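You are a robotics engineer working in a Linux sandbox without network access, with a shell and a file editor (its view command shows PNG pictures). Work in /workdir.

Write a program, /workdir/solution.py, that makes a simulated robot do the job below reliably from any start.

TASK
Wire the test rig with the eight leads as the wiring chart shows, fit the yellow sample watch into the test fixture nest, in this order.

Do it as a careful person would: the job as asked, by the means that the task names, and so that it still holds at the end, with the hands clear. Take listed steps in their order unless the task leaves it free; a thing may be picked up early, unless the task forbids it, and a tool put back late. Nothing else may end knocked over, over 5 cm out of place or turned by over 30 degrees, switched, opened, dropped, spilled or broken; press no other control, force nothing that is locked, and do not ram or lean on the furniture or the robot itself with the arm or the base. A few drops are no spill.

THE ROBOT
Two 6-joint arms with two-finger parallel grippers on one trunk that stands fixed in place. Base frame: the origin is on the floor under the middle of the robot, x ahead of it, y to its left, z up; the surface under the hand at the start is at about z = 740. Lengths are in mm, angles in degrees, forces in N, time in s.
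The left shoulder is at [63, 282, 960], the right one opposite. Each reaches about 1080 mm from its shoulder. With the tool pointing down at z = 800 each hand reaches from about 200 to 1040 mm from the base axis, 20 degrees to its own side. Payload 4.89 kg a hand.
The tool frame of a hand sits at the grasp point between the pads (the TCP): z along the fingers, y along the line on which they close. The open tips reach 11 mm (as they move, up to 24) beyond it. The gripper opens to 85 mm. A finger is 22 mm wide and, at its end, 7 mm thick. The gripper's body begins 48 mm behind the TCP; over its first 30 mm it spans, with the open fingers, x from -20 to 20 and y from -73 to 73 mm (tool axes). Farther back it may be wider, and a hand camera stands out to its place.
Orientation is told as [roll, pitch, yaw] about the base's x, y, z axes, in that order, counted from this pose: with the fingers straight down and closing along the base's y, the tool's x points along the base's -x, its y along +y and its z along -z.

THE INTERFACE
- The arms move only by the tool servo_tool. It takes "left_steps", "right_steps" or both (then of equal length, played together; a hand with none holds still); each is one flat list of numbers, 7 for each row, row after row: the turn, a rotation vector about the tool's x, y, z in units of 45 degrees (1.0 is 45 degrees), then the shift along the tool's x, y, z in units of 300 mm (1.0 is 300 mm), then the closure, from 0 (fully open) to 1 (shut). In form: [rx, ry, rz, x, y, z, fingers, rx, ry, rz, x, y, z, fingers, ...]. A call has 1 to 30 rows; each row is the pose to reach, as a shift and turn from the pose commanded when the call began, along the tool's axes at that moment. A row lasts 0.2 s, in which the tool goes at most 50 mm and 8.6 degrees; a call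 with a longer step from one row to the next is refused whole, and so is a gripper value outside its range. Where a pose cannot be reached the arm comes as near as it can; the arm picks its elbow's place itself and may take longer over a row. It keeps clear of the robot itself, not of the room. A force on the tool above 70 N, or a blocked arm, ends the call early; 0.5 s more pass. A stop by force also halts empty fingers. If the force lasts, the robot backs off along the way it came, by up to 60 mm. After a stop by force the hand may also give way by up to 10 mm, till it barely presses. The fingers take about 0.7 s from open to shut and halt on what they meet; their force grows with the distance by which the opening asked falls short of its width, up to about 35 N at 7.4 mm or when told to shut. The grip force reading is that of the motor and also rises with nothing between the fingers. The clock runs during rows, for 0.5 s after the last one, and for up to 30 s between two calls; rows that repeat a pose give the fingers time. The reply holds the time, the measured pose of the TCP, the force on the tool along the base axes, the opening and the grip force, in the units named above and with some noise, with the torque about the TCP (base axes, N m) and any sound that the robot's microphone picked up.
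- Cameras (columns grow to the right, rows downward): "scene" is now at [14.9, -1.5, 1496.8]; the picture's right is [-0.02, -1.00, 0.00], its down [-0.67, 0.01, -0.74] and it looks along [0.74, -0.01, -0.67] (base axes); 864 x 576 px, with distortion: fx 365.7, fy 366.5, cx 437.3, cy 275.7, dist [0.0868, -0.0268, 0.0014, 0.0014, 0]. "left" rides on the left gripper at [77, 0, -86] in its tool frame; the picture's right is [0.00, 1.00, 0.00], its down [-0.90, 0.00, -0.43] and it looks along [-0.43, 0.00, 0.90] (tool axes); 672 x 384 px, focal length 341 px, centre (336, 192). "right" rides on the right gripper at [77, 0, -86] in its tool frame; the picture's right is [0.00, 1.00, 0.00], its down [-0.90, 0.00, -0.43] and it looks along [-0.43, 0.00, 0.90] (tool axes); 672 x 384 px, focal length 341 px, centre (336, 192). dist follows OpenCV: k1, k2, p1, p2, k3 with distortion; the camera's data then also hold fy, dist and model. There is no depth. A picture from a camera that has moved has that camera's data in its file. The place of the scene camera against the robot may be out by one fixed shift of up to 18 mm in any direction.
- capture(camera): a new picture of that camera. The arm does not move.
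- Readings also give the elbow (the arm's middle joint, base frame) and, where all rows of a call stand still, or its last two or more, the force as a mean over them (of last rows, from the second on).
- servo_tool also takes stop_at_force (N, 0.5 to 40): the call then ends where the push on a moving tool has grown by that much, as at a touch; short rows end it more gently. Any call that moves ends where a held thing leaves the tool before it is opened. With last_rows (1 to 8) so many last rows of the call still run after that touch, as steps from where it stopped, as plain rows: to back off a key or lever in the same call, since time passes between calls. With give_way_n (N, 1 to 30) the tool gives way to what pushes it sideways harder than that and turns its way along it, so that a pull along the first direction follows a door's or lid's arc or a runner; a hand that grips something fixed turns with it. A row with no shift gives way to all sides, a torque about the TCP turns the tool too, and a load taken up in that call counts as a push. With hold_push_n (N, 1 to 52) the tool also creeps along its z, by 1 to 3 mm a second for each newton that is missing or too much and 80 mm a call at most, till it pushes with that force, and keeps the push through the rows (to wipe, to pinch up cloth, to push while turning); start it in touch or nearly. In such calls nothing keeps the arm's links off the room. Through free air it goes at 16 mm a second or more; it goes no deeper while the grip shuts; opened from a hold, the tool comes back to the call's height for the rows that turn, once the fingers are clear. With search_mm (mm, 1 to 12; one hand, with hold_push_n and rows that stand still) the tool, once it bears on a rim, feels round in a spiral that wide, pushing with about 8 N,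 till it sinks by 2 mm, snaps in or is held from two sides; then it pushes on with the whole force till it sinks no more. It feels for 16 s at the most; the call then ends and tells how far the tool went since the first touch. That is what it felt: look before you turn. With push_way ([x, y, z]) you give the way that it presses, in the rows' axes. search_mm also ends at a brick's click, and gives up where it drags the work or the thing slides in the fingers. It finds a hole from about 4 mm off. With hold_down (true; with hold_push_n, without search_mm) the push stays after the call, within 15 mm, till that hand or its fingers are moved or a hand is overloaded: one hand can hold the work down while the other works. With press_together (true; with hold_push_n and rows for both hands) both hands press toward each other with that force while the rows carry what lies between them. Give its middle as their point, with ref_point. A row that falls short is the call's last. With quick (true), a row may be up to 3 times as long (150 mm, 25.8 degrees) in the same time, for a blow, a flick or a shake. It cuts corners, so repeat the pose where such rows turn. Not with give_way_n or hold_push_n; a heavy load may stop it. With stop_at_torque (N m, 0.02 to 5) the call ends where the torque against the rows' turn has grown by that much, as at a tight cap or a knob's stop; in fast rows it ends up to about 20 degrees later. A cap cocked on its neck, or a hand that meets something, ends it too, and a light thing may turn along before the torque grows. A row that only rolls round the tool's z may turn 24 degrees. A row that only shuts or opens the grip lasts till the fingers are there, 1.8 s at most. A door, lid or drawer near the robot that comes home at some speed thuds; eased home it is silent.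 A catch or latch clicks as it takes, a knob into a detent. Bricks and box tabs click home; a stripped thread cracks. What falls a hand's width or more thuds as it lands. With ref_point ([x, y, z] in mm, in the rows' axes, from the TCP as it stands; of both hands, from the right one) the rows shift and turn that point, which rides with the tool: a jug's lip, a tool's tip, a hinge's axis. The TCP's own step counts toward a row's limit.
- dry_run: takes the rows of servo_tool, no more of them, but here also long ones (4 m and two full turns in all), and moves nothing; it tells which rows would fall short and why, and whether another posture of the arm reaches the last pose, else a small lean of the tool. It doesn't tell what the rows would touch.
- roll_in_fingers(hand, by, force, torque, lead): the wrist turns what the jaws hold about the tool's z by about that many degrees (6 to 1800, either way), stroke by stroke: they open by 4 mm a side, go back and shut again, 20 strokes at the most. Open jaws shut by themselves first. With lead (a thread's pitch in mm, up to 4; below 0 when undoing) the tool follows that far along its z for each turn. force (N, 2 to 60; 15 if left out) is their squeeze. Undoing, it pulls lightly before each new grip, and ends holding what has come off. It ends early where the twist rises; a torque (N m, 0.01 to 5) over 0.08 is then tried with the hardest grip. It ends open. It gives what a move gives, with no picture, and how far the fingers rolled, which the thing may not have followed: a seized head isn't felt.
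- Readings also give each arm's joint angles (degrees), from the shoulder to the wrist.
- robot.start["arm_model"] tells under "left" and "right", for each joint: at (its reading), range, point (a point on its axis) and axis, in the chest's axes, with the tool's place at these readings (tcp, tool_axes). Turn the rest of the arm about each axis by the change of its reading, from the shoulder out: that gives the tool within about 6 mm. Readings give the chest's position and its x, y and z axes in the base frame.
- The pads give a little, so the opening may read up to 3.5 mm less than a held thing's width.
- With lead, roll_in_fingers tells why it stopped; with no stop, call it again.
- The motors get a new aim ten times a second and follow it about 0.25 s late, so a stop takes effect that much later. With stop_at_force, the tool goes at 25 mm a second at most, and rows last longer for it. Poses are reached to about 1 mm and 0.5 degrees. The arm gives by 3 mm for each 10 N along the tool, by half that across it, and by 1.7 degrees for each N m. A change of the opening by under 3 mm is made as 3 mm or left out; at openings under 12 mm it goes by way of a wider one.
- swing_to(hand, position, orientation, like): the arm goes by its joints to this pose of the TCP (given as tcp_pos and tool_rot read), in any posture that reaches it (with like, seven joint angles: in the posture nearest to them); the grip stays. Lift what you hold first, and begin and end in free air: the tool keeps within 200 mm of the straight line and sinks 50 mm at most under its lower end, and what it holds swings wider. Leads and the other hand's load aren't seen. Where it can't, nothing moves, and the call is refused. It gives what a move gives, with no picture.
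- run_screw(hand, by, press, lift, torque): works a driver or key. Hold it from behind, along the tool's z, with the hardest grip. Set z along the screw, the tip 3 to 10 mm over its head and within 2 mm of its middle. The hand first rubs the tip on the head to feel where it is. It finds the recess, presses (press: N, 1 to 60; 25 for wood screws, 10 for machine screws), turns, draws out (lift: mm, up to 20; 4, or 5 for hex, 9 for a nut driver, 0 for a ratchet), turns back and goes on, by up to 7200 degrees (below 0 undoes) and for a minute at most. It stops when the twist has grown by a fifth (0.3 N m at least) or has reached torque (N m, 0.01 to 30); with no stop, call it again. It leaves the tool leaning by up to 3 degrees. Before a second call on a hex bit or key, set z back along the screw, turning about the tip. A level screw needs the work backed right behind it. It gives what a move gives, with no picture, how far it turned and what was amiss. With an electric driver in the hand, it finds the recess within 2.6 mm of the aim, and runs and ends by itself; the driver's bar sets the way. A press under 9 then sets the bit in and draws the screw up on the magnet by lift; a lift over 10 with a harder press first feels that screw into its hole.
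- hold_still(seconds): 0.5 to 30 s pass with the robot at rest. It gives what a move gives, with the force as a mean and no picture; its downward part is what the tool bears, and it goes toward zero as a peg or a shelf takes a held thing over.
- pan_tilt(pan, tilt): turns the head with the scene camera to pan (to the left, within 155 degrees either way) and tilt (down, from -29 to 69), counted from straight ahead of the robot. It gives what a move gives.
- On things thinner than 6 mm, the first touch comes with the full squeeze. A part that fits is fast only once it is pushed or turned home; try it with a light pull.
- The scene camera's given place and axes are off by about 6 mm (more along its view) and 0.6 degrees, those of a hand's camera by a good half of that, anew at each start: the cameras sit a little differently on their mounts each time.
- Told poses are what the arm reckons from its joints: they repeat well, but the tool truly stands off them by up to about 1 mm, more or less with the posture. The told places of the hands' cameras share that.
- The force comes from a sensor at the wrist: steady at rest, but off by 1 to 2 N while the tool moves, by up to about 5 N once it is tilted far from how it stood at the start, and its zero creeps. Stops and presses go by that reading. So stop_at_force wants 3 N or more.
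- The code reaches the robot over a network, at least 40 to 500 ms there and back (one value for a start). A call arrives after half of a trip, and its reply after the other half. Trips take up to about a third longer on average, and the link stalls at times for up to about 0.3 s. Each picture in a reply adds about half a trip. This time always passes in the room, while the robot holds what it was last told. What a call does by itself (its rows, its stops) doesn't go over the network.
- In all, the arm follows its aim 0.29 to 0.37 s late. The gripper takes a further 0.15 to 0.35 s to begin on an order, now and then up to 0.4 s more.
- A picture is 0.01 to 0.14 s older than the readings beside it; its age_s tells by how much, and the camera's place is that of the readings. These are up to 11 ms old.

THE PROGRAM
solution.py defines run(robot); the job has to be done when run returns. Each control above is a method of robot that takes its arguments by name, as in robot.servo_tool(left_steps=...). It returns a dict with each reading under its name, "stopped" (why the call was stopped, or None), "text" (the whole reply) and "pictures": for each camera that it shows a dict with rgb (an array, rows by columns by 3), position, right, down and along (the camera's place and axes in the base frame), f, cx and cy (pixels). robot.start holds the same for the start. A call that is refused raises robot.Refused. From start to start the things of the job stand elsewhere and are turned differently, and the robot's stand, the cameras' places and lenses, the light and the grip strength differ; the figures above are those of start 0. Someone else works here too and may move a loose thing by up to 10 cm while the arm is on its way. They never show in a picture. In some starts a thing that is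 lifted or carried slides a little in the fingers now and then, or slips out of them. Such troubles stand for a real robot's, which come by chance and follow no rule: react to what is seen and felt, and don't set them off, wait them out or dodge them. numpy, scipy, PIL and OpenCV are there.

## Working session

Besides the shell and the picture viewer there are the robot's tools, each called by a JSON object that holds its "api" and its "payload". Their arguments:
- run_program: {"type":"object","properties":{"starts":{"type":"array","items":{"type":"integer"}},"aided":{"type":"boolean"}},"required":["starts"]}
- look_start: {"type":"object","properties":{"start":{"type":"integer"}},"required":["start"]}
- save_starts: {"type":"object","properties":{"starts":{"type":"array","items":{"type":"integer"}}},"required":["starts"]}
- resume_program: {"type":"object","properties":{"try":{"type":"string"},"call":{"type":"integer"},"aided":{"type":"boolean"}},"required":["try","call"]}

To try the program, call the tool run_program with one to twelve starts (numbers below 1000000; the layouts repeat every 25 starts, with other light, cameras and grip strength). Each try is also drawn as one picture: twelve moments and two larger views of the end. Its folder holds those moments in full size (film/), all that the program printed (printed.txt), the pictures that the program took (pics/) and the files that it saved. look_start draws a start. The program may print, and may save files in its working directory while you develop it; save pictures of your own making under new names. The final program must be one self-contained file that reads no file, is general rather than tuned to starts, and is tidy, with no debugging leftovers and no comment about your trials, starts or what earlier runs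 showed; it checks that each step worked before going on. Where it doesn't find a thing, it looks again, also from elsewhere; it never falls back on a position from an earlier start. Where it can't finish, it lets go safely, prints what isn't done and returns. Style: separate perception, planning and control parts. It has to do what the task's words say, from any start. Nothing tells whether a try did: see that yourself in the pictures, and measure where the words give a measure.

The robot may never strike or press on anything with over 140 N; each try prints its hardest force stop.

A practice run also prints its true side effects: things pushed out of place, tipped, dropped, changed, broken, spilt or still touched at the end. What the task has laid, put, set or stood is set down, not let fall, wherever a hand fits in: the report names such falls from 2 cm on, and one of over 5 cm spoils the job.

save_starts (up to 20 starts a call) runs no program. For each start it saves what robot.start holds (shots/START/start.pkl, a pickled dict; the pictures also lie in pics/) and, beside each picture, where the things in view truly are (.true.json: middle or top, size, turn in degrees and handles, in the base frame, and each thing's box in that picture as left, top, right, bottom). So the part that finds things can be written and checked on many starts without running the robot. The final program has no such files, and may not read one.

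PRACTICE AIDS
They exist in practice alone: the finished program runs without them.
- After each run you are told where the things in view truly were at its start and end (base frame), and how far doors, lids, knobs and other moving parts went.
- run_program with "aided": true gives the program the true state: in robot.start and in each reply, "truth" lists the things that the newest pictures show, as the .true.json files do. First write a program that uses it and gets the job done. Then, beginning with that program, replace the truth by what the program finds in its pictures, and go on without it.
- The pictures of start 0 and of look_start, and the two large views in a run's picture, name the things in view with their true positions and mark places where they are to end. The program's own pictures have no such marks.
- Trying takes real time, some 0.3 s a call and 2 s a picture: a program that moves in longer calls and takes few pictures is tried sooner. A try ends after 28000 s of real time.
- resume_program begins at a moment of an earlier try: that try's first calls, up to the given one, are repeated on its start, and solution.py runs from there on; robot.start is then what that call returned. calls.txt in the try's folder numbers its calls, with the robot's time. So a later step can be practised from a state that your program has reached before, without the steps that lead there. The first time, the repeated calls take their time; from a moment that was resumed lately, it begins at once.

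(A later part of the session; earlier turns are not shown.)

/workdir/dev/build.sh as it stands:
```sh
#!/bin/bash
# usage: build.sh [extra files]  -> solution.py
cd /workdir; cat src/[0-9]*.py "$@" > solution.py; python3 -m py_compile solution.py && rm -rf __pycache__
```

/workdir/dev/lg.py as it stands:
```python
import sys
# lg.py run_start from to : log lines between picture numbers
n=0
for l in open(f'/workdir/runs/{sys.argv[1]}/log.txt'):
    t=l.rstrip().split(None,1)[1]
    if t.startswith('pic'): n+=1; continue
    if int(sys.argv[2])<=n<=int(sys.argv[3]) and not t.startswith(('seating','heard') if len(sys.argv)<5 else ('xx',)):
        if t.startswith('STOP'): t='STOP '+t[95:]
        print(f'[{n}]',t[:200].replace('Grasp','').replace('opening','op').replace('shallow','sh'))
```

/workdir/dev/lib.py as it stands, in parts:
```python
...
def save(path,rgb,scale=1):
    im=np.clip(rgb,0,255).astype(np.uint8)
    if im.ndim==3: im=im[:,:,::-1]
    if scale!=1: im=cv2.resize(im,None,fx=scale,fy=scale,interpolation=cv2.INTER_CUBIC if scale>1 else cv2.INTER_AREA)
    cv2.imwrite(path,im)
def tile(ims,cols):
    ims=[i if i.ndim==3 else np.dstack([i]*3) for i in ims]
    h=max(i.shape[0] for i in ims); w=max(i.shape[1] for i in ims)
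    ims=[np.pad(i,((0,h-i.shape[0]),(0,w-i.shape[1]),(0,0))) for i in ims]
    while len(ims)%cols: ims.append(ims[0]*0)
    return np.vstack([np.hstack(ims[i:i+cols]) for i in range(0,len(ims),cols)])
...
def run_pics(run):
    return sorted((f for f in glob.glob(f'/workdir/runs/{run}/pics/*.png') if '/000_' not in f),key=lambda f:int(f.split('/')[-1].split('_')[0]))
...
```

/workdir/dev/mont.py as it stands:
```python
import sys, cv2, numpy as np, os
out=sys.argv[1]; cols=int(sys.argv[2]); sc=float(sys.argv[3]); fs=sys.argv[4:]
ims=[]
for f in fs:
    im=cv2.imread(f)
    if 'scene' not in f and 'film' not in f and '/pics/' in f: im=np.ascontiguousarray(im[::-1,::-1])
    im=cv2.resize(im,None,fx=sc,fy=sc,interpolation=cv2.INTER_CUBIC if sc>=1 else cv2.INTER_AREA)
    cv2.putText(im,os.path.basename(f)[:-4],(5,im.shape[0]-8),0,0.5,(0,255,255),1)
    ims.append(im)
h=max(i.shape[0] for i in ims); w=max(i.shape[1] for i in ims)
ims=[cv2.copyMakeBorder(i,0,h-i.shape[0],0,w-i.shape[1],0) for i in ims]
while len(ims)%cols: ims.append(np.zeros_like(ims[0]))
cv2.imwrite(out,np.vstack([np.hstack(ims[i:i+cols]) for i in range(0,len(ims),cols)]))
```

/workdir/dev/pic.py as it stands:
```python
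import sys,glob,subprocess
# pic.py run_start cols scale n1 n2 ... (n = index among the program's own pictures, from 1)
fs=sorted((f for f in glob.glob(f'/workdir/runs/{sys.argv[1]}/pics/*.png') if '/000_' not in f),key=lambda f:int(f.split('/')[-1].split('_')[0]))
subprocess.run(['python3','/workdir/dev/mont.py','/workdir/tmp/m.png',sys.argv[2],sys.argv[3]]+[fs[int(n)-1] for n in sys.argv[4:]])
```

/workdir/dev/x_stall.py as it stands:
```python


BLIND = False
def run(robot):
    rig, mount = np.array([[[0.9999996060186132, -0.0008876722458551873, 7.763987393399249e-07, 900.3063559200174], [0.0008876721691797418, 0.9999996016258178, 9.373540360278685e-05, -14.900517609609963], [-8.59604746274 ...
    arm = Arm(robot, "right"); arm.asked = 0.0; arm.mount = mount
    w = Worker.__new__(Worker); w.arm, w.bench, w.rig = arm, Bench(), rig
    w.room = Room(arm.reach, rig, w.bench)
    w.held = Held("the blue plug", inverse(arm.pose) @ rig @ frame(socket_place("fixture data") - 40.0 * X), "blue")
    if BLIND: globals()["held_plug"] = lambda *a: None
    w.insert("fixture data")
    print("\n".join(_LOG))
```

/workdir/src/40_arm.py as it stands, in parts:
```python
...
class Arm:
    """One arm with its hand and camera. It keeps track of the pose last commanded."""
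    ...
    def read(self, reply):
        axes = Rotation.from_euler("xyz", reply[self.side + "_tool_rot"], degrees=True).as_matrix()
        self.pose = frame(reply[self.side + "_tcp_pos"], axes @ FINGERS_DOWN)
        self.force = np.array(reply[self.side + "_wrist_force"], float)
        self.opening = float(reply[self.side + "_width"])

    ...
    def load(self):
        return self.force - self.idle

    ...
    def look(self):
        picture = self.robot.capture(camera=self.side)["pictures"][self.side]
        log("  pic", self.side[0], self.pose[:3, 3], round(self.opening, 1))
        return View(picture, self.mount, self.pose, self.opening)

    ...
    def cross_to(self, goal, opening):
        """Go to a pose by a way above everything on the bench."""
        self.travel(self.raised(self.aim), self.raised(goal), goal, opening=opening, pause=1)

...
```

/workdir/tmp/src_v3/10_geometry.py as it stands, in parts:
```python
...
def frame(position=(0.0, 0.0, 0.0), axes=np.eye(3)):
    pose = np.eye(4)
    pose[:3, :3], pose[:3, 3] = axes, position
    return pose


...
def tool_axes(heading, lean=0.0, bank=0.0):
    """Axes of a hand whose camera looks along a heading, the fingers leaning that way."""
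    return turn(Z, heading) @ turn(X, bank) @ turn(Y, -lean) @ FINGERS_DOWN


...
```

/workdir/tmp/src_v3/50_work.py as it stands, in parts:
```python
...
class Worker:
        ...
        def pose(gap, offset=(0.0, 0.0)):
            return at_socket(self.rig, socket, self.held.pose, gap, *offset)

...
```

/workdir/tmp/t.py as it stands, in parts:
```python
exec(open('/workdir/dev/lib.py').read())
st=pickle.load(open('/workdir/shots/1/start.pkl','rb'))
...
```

```bash
cd /workdir && cmp solution.py runs/018_start35/solution.py && echo same; python3 dev/sum.py 018 16; grep -E "watch|tilt" runs/018_start35/log.txt | tail -24 | cut -c1-160
```

```text
same
018_start25 168 pics 0 berths All eight leads are wired and the watch 
018_start33 175 pics 1 berths All eight leads are wired and the watch 
     [114] blue>fixture data right 0.1 slide 1.7 pitch 4.5 0.26
018_start35 251 pics 1 berths Not done: its nest
     [27] red>meter in left 7.3 slide 1.6 pitch 4.0 0.31
     [61] yellow>fixture chg left 0.1 slide -0.8 pitch 4.5 0.27
     [175] TROUBLE the left hand was stopped on its way
018_start51 198 pics 3 berths All eight leads are wired and the watch 
     [90] TROUBLE the white plug sits badly in the fingers
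     [137] red>supply + left 0.1 slide 1.2 pitch 4.0 0.3
018_start52 181 pics 2 berths All eight leads are wired and the watch 
018_start53 189 pics 2 berths All eight leads are wired and the watch 
     [58] TROUBLE the black plug has moved
018_start54 190 pics 1 berths All eight leads are wired and the watch 
     [128] TROUBLE there is no good grasp of the orange plug
     [136] orange>meter out left 5.4 slide -2.7 pitch -5.5 0.19
     [137] orange>meter out left 5.4 slide -1.8 pitch -4.0 0.16
     [138] orange>meter out left 5.4 slide 3.0 pitch 24.0 0.2
     [138] TROUBLE the orange plug sits badly in the fingers
018_start55 203 pics 1 berths All eight leads are wired and the watch 
     [77] orange>fixture bat+ left 0.0 slide 3.7 pitch 12.5 0.18
     [78] orange>fixture bat+ left 0.0 slide -2.6 pitch -10.5 0.28
     [134] purple>tester in right 0.0 slide -1.4 pitch 10.5 0.22
     [135] purple>tester in right 0.0 poke (0.0, 1.8) depth 1.9 load
     [135] purple>tester in right 0.0 poke (0.0, -1.8) depth 2.5 loa
     [135] purple>tester in right 0.0 push 3.0 gap 3.1 load [-46.5  -2.    0.9] 
     [135] purple>tester in right 0.0 push 6.0 gap 6.1 load [-55.1  -1.5   2.4] 
     [135] purple>tester in right 0.0 push -3.0 gap -0.0 load [-29.8  -1.5   1.5
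     [135] purple>tester in right 0.0 push -6.0 gap -2.5 load [-23.5  -0.5   2.1
     [135] drawn 13.6
     [136] purple>tester in right 0.0 slide 5.9 pitch -23.0 0.17
     [137] purple>tester in right 0.0 slide 11.9 pitch -20.5 0.25
     [137] TROUBLE the right hand was stopped on its way
     [187] STOP stopped in row 4 (left hand): the held thing left the tool; the c
     [187] TROUBLE the left hand was stopped on its way
018_start56 176 pics 1 berths All eight leads are wired and the watch 
     [35] orange>meter out left 0.0 slide 1.3 pitch 4.0 0.19
     [36] orange>meter out left 0.0 slide -2.7 pitch -3.5 0.23
018_start57 174 pics 1 berths All eight leads are wired and the watch 
018_start59 169 pics 0 berths All eight leads are wired and the watch 
     [99] white>fixture clk right 0.0 slide 0.7 pitch 4.5 0.23
     [108] blue>logger data right 1.3 slide 2.1 pitch 6.5 0.19
018_start61 183 pics 1 berths All eight leads are wired and the watch 
     [113] black>supply - left 1.9 slide 0.1 pitch -4.5 0.25
     [114] black>supply - left 1.9 slide 2.1 pitch 14.5 0.24
     [115] black>supply - left 1.9 slide -1.8 pitch -10.0 0.27
 100 watch 0.89 [777.4 345.7 768.8]
 244 watch 0.87 [777.4 346.1 768.8]
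 325 watch 0.93 [777.  346.2 768.8]
 486 watch 0.88 [777.  346.  768.8]
 566 watch 0.96 [776.5 346.3 768.8]
 733 watch 0.88 [777.3 345.8 768.8]
 801 watch 0.94 [776.9 346.3 768.8]
 913 watch 0.91 [777.4 346.1 768.8]
 986 watch 0.91 [777.3 346.2 768.8]
1969 watch 0.93 [776.8 346.3 768.8]
1973 watch 0.99 [777.2 346.  768.8]
1976 watch 0.89 [777.6 345.9 768.8]
1976  tilt [-0.4  0.2] 1.0
1976  watch at (array([-122.8,  410.8,   -1.3]), 115)
1980  watch down False [ 0.  -0.7 -0.3]
1982  watch width 40.0 [0. 0. 0.]
```

View /workdir/runs/018_start35/film.png

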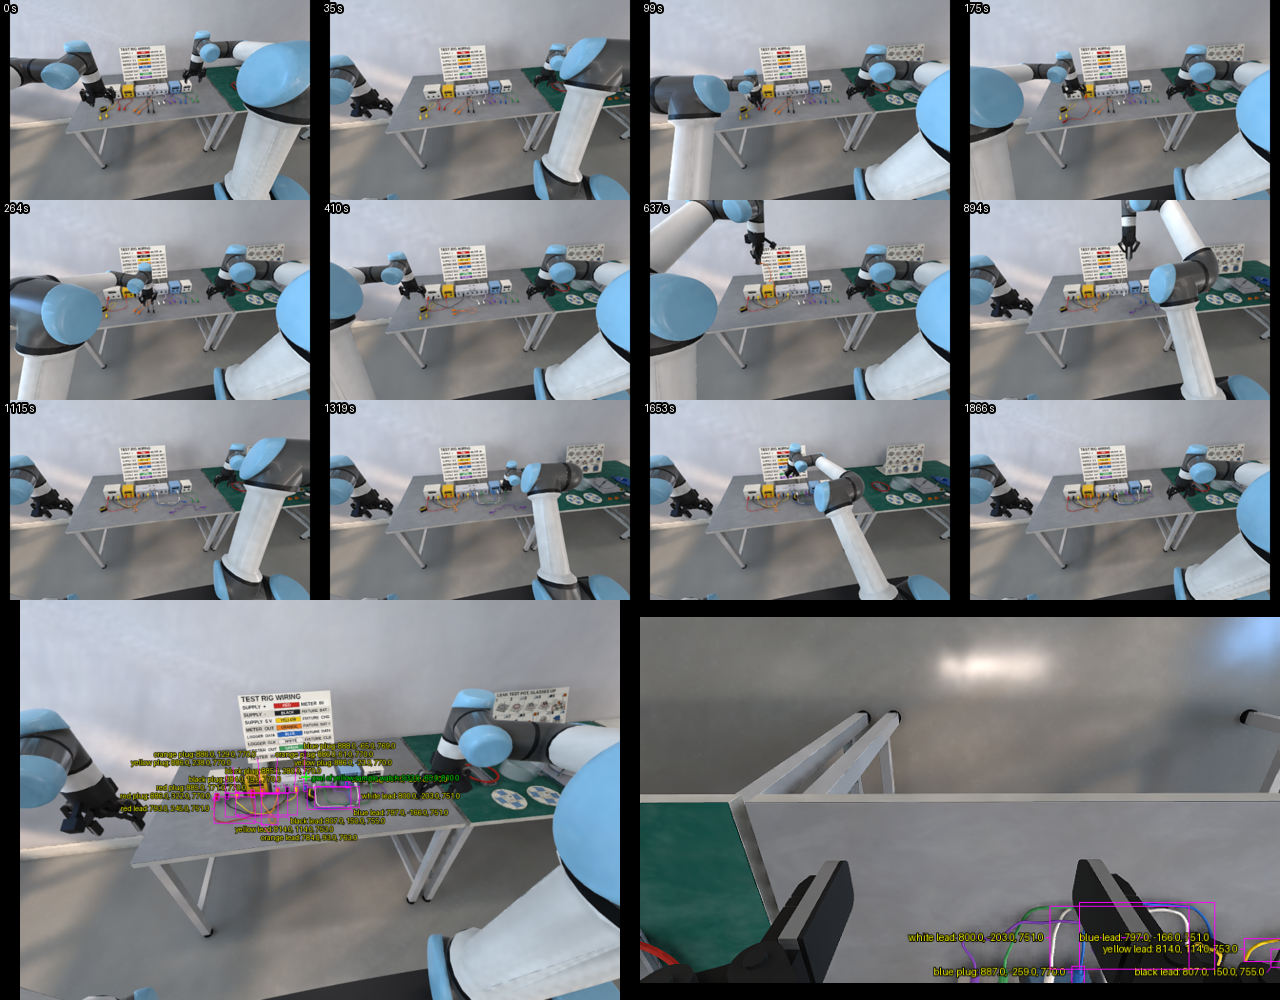

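```bash
cd /workdir && grep -A8 "watch width" runs/018_start35/log.txt | cut -c1-260; echo; grep -B3 -A22 "watch width" runs/018_start55/log.txt | grep -v seating | cut -c1-260; python3 dev/pic.py 018_start35 3 0.9 176 177 178 179 180 181
```

```text
1982  watch width 40.0 [0. 0. 0.]
1992   astray [-0.6  1.9  0.9] [-1.4  3.2  1.3]
1998   STOP stopped in row 3 (left hand): the force on the tool changed by as much as was asked; the c [867.3 -65.8 857.3] [ 0.4 -0.1  0.1]
1998 TROUBLE the left hand was stopped on its way
2000   STOP stopped in row 3 (left hand): the force on the tool changed by as much as was asked; the c [866.9 -66.  856.8] [-1.   0.1  0.4]
2006   pic l [818.8 346.2 854.9] 44.9
2009   pic l [660.1 519.7 935.3] 84.8
2011   pic l [661.  390.  935.7] 84.8
2012   pic l [659.3 259.8 935.6] 84.8

2154  tilt [-1.1 -0.1] 1.0
2154  watch at (array([-93.1, 504.1,  -2.1]), 96)
2159  watch down False [0.4 0.3 0.3]
2161  watch width 40.0 [0. 0. 0.]
2166   STOP stopped in row 4 (left hand): the held thing left the tool; the commanded pose is now the  [691.9 493.3 787.3] [0.9 0.  1.2]
2166 TROUBLE the left hand was stopped on its way
2167   STOP stopped in row 3 (left hand): the force on the tool changed by as much as was asked; the c [691.7 493.4 787.3] [0.8 0.2 2.1]
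2173   pic l [846.8 489.5 853.9] 44.8
2175   pic l [659.7 569.9 935.6] 84.8
2176   pic l [659.2 439.4 935.6] 84.8
2178   pic l [659.5 309.7 935. ] 84.8
2180   pic l [659.4 179.3 934.8] 84.8
2181   pic l [660.1  49.8 935. ] 84.8
2181 watch 0.99 [692.7 489.1 768.9]
2182 survey left  gaps {} 16
2186   pic r [ 661.9 -600.2  935.4] 85.2
2187   pic r [ 660.7 -469.6  935.7] 85.2
--
2199  tilt [0.1 0.2] 1.0
2199  watch at (array([-206.6,  503.5,   -2.1]), 96)
2204  watch down False [0.4 0.6 0.2]
2206  watch width 40.0 [0. 0. 0.]
2212   astray [ 0.9 -0.5  2. ] [-1.7  0.6  0.7]
2220   pic l [928.6 -13.7 857. ] 40.0
2220  watch held [ 0.7 -0.1 -0.4] 0.54
2224   STOP stopped in row 7 (left hand): the force on the tool changed by as much as was asked; the c [928.  -15.1 839.5] [-0.2  0.   1.3]
2225  watch set (0.0, 0.0) True [-0.3 -0.3 -0.3]
2233   pic r [926.9 -17.8 932.3] 45.2
2233 watch 0.87 [933.1 -14.8 839.2]
2235   pic r [926.1 -14.8 933.7] 45.2
2235 watch 0.77 [933.6 -14.4 839.2]
2235  tilt [-2.  -0.1] 0.96
2235  watch at (array([33.9,  0. , 67.6]), 1)
2237   astray [-1.2  1.2  2.2] [ 0.7  1.  -0.2]
```

View /workdir/tmp/m.png

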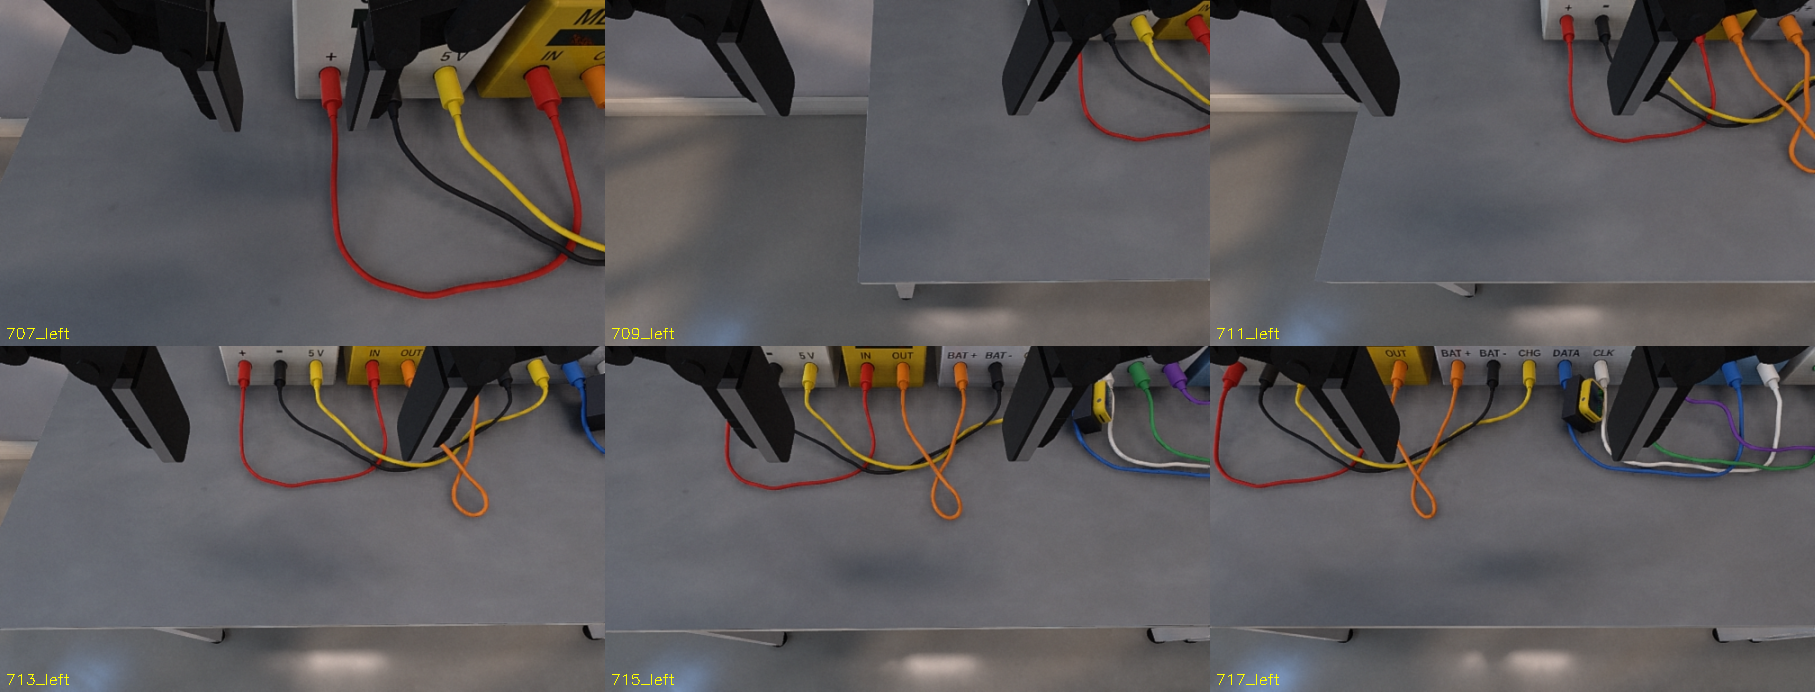

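```bash
cd /workdir && awk '$1>=694 && $1<=708' runs/018_start35/calls.txt | cut -c1-140; python3 - <<'E'
import numpy as np
r=np.load('runs/018_start35/left_cal.npy')
open('dev/x_stall.py','w').write(f'''

def run(robot):
    rig, mount = np.array({r.tolist()})
    arm, right = Arm(robot, "left"), Arm(robot, "right"); arm.asked = 31.0
    print(arm.pose[:3, 3], arm.opening, arm.force, robot.start["left_grasp_force"])
    arm.look()
    right.cross_to(rig @ frame([-60.0, -130.0, 110.0], tool_axes(80.0, 45.0)), 85.0)
    right.look()
''')
E
./dev/build.sh dev/x_stall.py; ls runs/018_start35/pics | grep png | sort -n | sed -n 176,181p
```

```text
694 1648.1 s servo_tool
695 1653.2 s servo_tool
696 1653.4 s capture
697 1656.8 s servo_tool
698 1657.0 s capture
699 1659.3 s servo_tool
700 1659.5 s capture
701 1661.8 s servo_tool
702 1662.0 s capture
703 1664.3 s servo_tool
704 1664.5 s capture
705 1667.0 s servo_tool
706 1667.1 s capture
707 1671.5 s servo_tool
708 1674.1 s servo_tool
687_left.png
689_left.png
691_left.png
707_left.png
709_left.png
711_left.png
```

```bash
cd /workdir && awk '$1>=664 && $1<=686' runs/018_start35/calls.txt | cut -c1-140; grep capture runs/018_start35/calls.txt | sed -n 174,177p
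```

```text
664 1599.0 s capture
665 1601.3 s servo_tool
666 1601.4 s capture
667 1603.8 s servo_tool
668 1603.9 s capture
669 1606.2 s servo_tool
670 1606.4 s capture
671 1608.7 s servo_tool
672 1608.8 s capture
673 1613.4 s servo_tool
674 1613.5 s capture
675 1617.0 s servo_tool
676 1617.1 s capture
677 1619.4 s servo_tool
678 1619.6 s capture
679 1621.9 s servo_tool
680 1622.1 s capture
681 1624.4 s servo_tool
682 1624.6 s capture
683 1626.9 s servo_tool
684 1627.1 s capture
685 1631.6 s servo_tool
686 1634.6 s servo_tool
634 1536.0 s capture
636 1539.6 s capture
651 1577.0 s capture
653 1580.5 s capture
```

```bash
cd /workdir && awk '$1>=636 && $1<=651' runs/018_start35/calls.txt | cut -c1-140; head -3 runs/018_start35/calls.txt
```

```text
636 1539.6 s capture
637 1544.6 s servo_tool
638 1545.8 s servo_tool
639 1548.2 s servo_tool
640 1550.4 s servo_tool
641 1551.9 s servo_tool
642 1556.3 s servo_tool
643 1560.3 s servo_tool
644 1562.0 s servo_tool
645 1567.1 s servo_tool
646 1568.3 s servo_tool
647 1569.3 s servo_tool
648 1570.7 s servo_tool
649 1573.0 s servo_tool
650 1576.8 s servo_tool
651 1577.0 s capture
1 3.1 s servo_tool
2 5.1 s servo_tool
3 5.2 s capture
```

{"api": "resume_program", "payload": {"try": "018_start35", "call": 645}}

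```text
start 35: the program ran to its end; ended at 1571 s after 3 calls; force stops 0; side effects: ts sample is still touched; picture: runs/019_start35/film.png
truly, at the start (base frame, mm): red lead middle [852.0, 185.0, 743.0]; red plug middle [764.0, 224.0, 747.0], turned -98.0 degrees; red plug middle [757.0, 180.0, 747.0], turned -98.0 degrees; black lead middle [801.0, -34.0, 744.0]; black plug middle [699.0, -13.0, 747.0], turned -90.0 degrees; black plug middle [690.0, -54.0, 747.0], turned -91.0 degrees; yellow lead middle [786.0, 305.0, 743.0]; yellow plug middle [686.0, 349.0, 747.0], turned -72.0 degrees; yellow plug middle [700.0, 307.0, 747.0], turned -72.0 degrees; orange lead middle [793.0, 11.0, 744.0]; orange plug middle [726.0, 99.0, 747.0], turned -131.0 degrees; orange plug middle [701.0, 65.0, 747.0], turned -128.0 degrees; blue lead middle [854.0, -316.0, 743.0]; blue plug middle [767.0, -299.0, 747.0], turned -101.0 degrees; blue plug middle [758.0, -342.0, 747.0], turned -101.0 degrees; white lead middle [859.0, -117.0, 747.0]
truly, at the end (base frame, mm): red lead middle [793.0, 245.0, 751.0]; red plug middle [885.0, 171.0, 770.0], turned 89.0 degrees; red plug middle [886.0, 322.0, 770.0], turned 91.0 degrees; black lead middle [807.0, 150.0, 755.0]; black plug middle [884.0, 19.0, 770.0], turned 89.0 degrees; black plug middle [885.0, 280.0, 770.0], turned 90.0 degrees; yellow lead middle [814.0, 114.0, 753.0]; yellow plug middle [886.0, -23.0, 770.0], turned 89.0 degrees; yellow plug middle [886.0, 238.0, 770.0], turned 90.0 degrees; orange lead middle [784.0, 93.0, 763.0]; orange plug middle [886.0, 61.0, 770.0], turned -90.0 degrees; orange plug middle [886.0, 129.0, 770.0], turned -89.0 degrees; blue lead middle [796.0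, -166.0, 751.0]; blue plug middle [887.0, -259.0, 770.0], turned 89.0 degrees; blue plug middle [888.0, -65.0, 770.0], turned 90.0 degrees; white lead middle [800.0, -203.0, 751.0]
[867.  -65.8 857.3] 32.9 [ 1.5 -1.  -0.5] 18.7
```

```bash
cd /workdir && ls runs/019_start35/pics | grep png | sort -n | tail -3; python3 dev/mont.py tmp/m.png 2 1.3 $(ls runs/019_start35/pics/*.png | sort -t/ -k4 -n | tail -2)
```

```text
703_left.png
705_right.png
```

View /workdir/tmp/m.png

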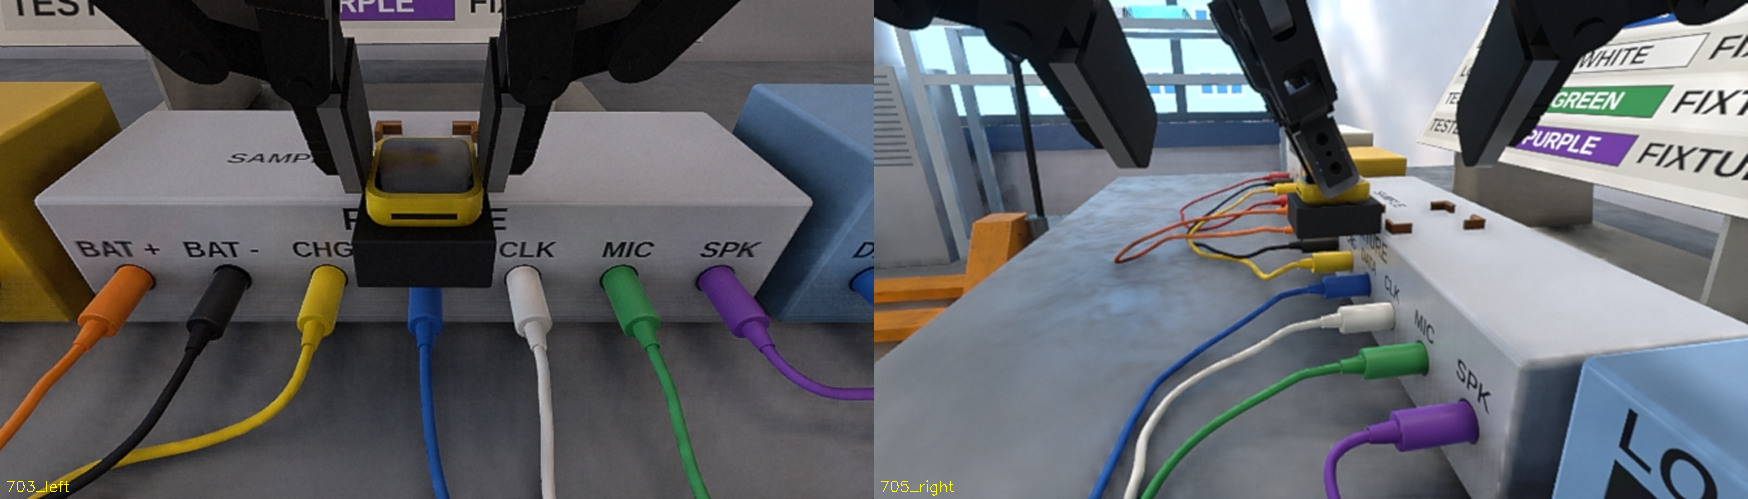

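```bash
cd /workdir && python3 - <<'E'
exec(open('/workdir/dev/lib.py').read())
ims=[]
for s,ns in ((54,(136,137,138)),(55,(77,78,134,136)),(61,(113,114,115)),(51,(90,)),(56,(35,)),(59,(108,)),(35,(27,))):
    R=run_pics(f'018_start{s}')
    for n in ns:
        im=cv2.resize(cv2.imread(R[n-1])[185:335,296:376,::-1],None,fx=3,fy=3,interpolation=cv2.INTER_CUBIC)
        im=np.clip((im/255.)**0.7*255,0,255).astype(np.uint8); cv2.putText(im,f'{s}:{n}',(3,18),0,.6,(255,255,0),2); ims.append(im)
save('/workdir/tmp/m.png',tile(ims,7))
E
python3 dev/lg.py 018_start51 86 90 | cut -c1-170; python3 dev/lg.py 018_start54 133 138 | cut -c1-170;  python3 dev/lg.py 018_start55 131 137 | cut -c1-170
```

```text
[86] survey right red(659,300,155) red(677,341,155) bla(753,126,-169) bla(746,169,-170) yel(789,325,-179) yel(787,367,-178) blu(691,183,90) blu(688,-165,-59) whi(694,-465
[86] needs {'red': (['bla', 'yel'], ['yel']), 'bla': (['yel'], ['yel']), 'yel': ([], ['bla']), 'blu': ([], ['bla']), 'whi': ([], [])}
[86] PLUG white [ 694.4 -465.1  747.5] -100 -> fixture clk right 2.1
[87] seen [ 694.  -465.2  747.5] -99 0.94 moved [-0.4 -0.1 -0. ]
[87] grasp (twist=0.0, lean=10.0, along=-3.0, op=24.0, sh=False, direct=True, cost=0.0) False []
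[88] fit [-0.  -0.1 -0.6] height -0.6 pitch 0.5 0.93
[88] down True tips -0.2 [ 0.2  0.1 -0.2]
[88] width 13.9 [0. 0. 0.]
[88] tail to [ 718.5 -238.6  747.5] -110 0.08
[89] held [-3.3 -0.  20.4] slide 1.0 pitch 3.0 0.28
[90] held [-4.3  0.  20.6] slide -0.5 pitch 0.0 0.24
[90] TROUBLE the white plug sits badly in the fingers
[133] watch 0.9 [682.2 450.8 768.9]
[133] survey left red(701,-182,-81) red(658,155,107) ora(764,194,168) ora(784,171,115) gaps {} 12
[133] needs {'red': ([], ['ora']), 'ora': ([], [])}
[133] PLUG orange [784.3 170.7 747.3] 115 -> meter out left 5.4
[133] astray [-0.   0.7 -2.1] [-0.1  0.3 -0.3]
[134] seen [778.6 165.9 747.3] 131 0.77 moved [-5.7 -4.8  0. ]
[134] grasp (twist=0.0, lean=10.0, along=0.0, op=18.0, sh=False, direct=True, cost=1.63) False []
[135] fit [ 0.3 -0.4  6.2] height 6.2 pitch 3.8 0.81
[135] down False tips 7.1 [0.3 0.1 0.1]
[135] width 14.1 [0. 0. 0.]
[135] tail to [686.2 -20.1 747.2] -124 0.36
[136] held [-0.1  0.  20.9] slide -2.7 pitch -5.5 0.19
[137] held [ 2.6  0.  20.4] slide -1.8 pitch -4.0 0.16
[138] held [ 4.3  0.  19.9] slide 3.0 pitch 24.0 0.2
[138] TROUBLE the orange plug sits badly in the fingers
[138] STOP  [818.6 178.3 772.8] [ 0.7 -0.6  1.3]
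[131] survey right gre(700,-399,168) gre(709,-356,167) pur(676,-53,178) pur(674,-98,178) gaps {} 12
[131] needs {'gre': ([], []), 'pur': ([], [])}
[131] PLUG purple [675.5 -53.4 747.7] 178 -> tester in right 0.0
[132] seen [675.  -53.7 747.7] 177 0.98 moved [-0.5 -0.3 -0. ]
[132] grasp (twist=0.0, lean=10.0, along=-3.0, op=24.0, sh=False, direct=True, cost=0.0) False []
[133] fit [-0.2 -0.  -0.9] height -0.9 pitch 0.2 0.95
[133] down True tips -0.6 [-0.6  0.1 -0.7]
[133] width 14.0 [0. 0. 0.]
[133] STOP  [ 621.   -76.9 1079.7] [ 0.3 -0.4 -0.7]
[133] tail to [694.1 -99.3 747.7] 116 0.01
[134] held [-2.4  0.  21.1] slide -1.4 pitch 10.5 0.22
[135] held [-1.   0.  20.9] slide 0.2 pitch 0.0 0.17
[135] poke (0.0, 0.0) depth 0.7 load [-16.6  -1.5  -3.5] off [-0.  -3.6]
[135] poke (0.0, 1.8) depth 1.9 load [-14.5  -2.1  -2.1] off [-0.3 -2. ]
[135] poke (0.0, -1.8) depth 2.5 load [-12.9   0.7  -0.1] off [ 0.2 -0.3]
[135] push 0.0 gap 3.2 load [-25.2  -1.2  -2.1] off [ 0.2 -2.8]
[135] push 0.0 gap 2.6 load [-37.4  -1.3   0.3] off [ 0.2 -3. ]
[135] push 3.0 gap 3.1 load [-46.5  -2.    0.9] off [ 0.4 -3.2]
[135] push 6.0 gap 6.1 load [-55.1  -1.5   2.4] off [ 0.5 -2.8]
[135] push 0.0 gap 2.0 load [-32.1   0.4   3.6] off [ 0.4 -1. ]
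[135] push -3.0 gap -0.0 load [-29.8  -1.5   1.5] off [ 0.7 -1.2]
[135] push -6.0 gap -2.5 load [-23.5  -0.5   2.1] off [ 0.9 -1.2]
[135] push 0.0 gap 0.0 load [-40.5  -0.1   2.1] off [ 0.7 -1.2]
[135] drawn 13.6
[136] held [-1.2  0.  20.9] slide 5.9 pitch -23.0 0.17
[136] astray [-0.1 -0.1  2.5] [1.  0.7 5. ]
[137] held [-7.1  0.  20.8] slide 11.9 pitch -20.5 0.25
[137] STOP  [ 833.6 -359.5  788.1] [ 0.1 -0.7 -2. ]
[137] TROUBLE the right hand was stopped on its way
[137] STOP  [ 796.9 -359.   786.1] [-0.9  0.7  1.1]
[137] STOP  [ 796.9 -359.   786. ] [-0.1  0.3  1.1]
```

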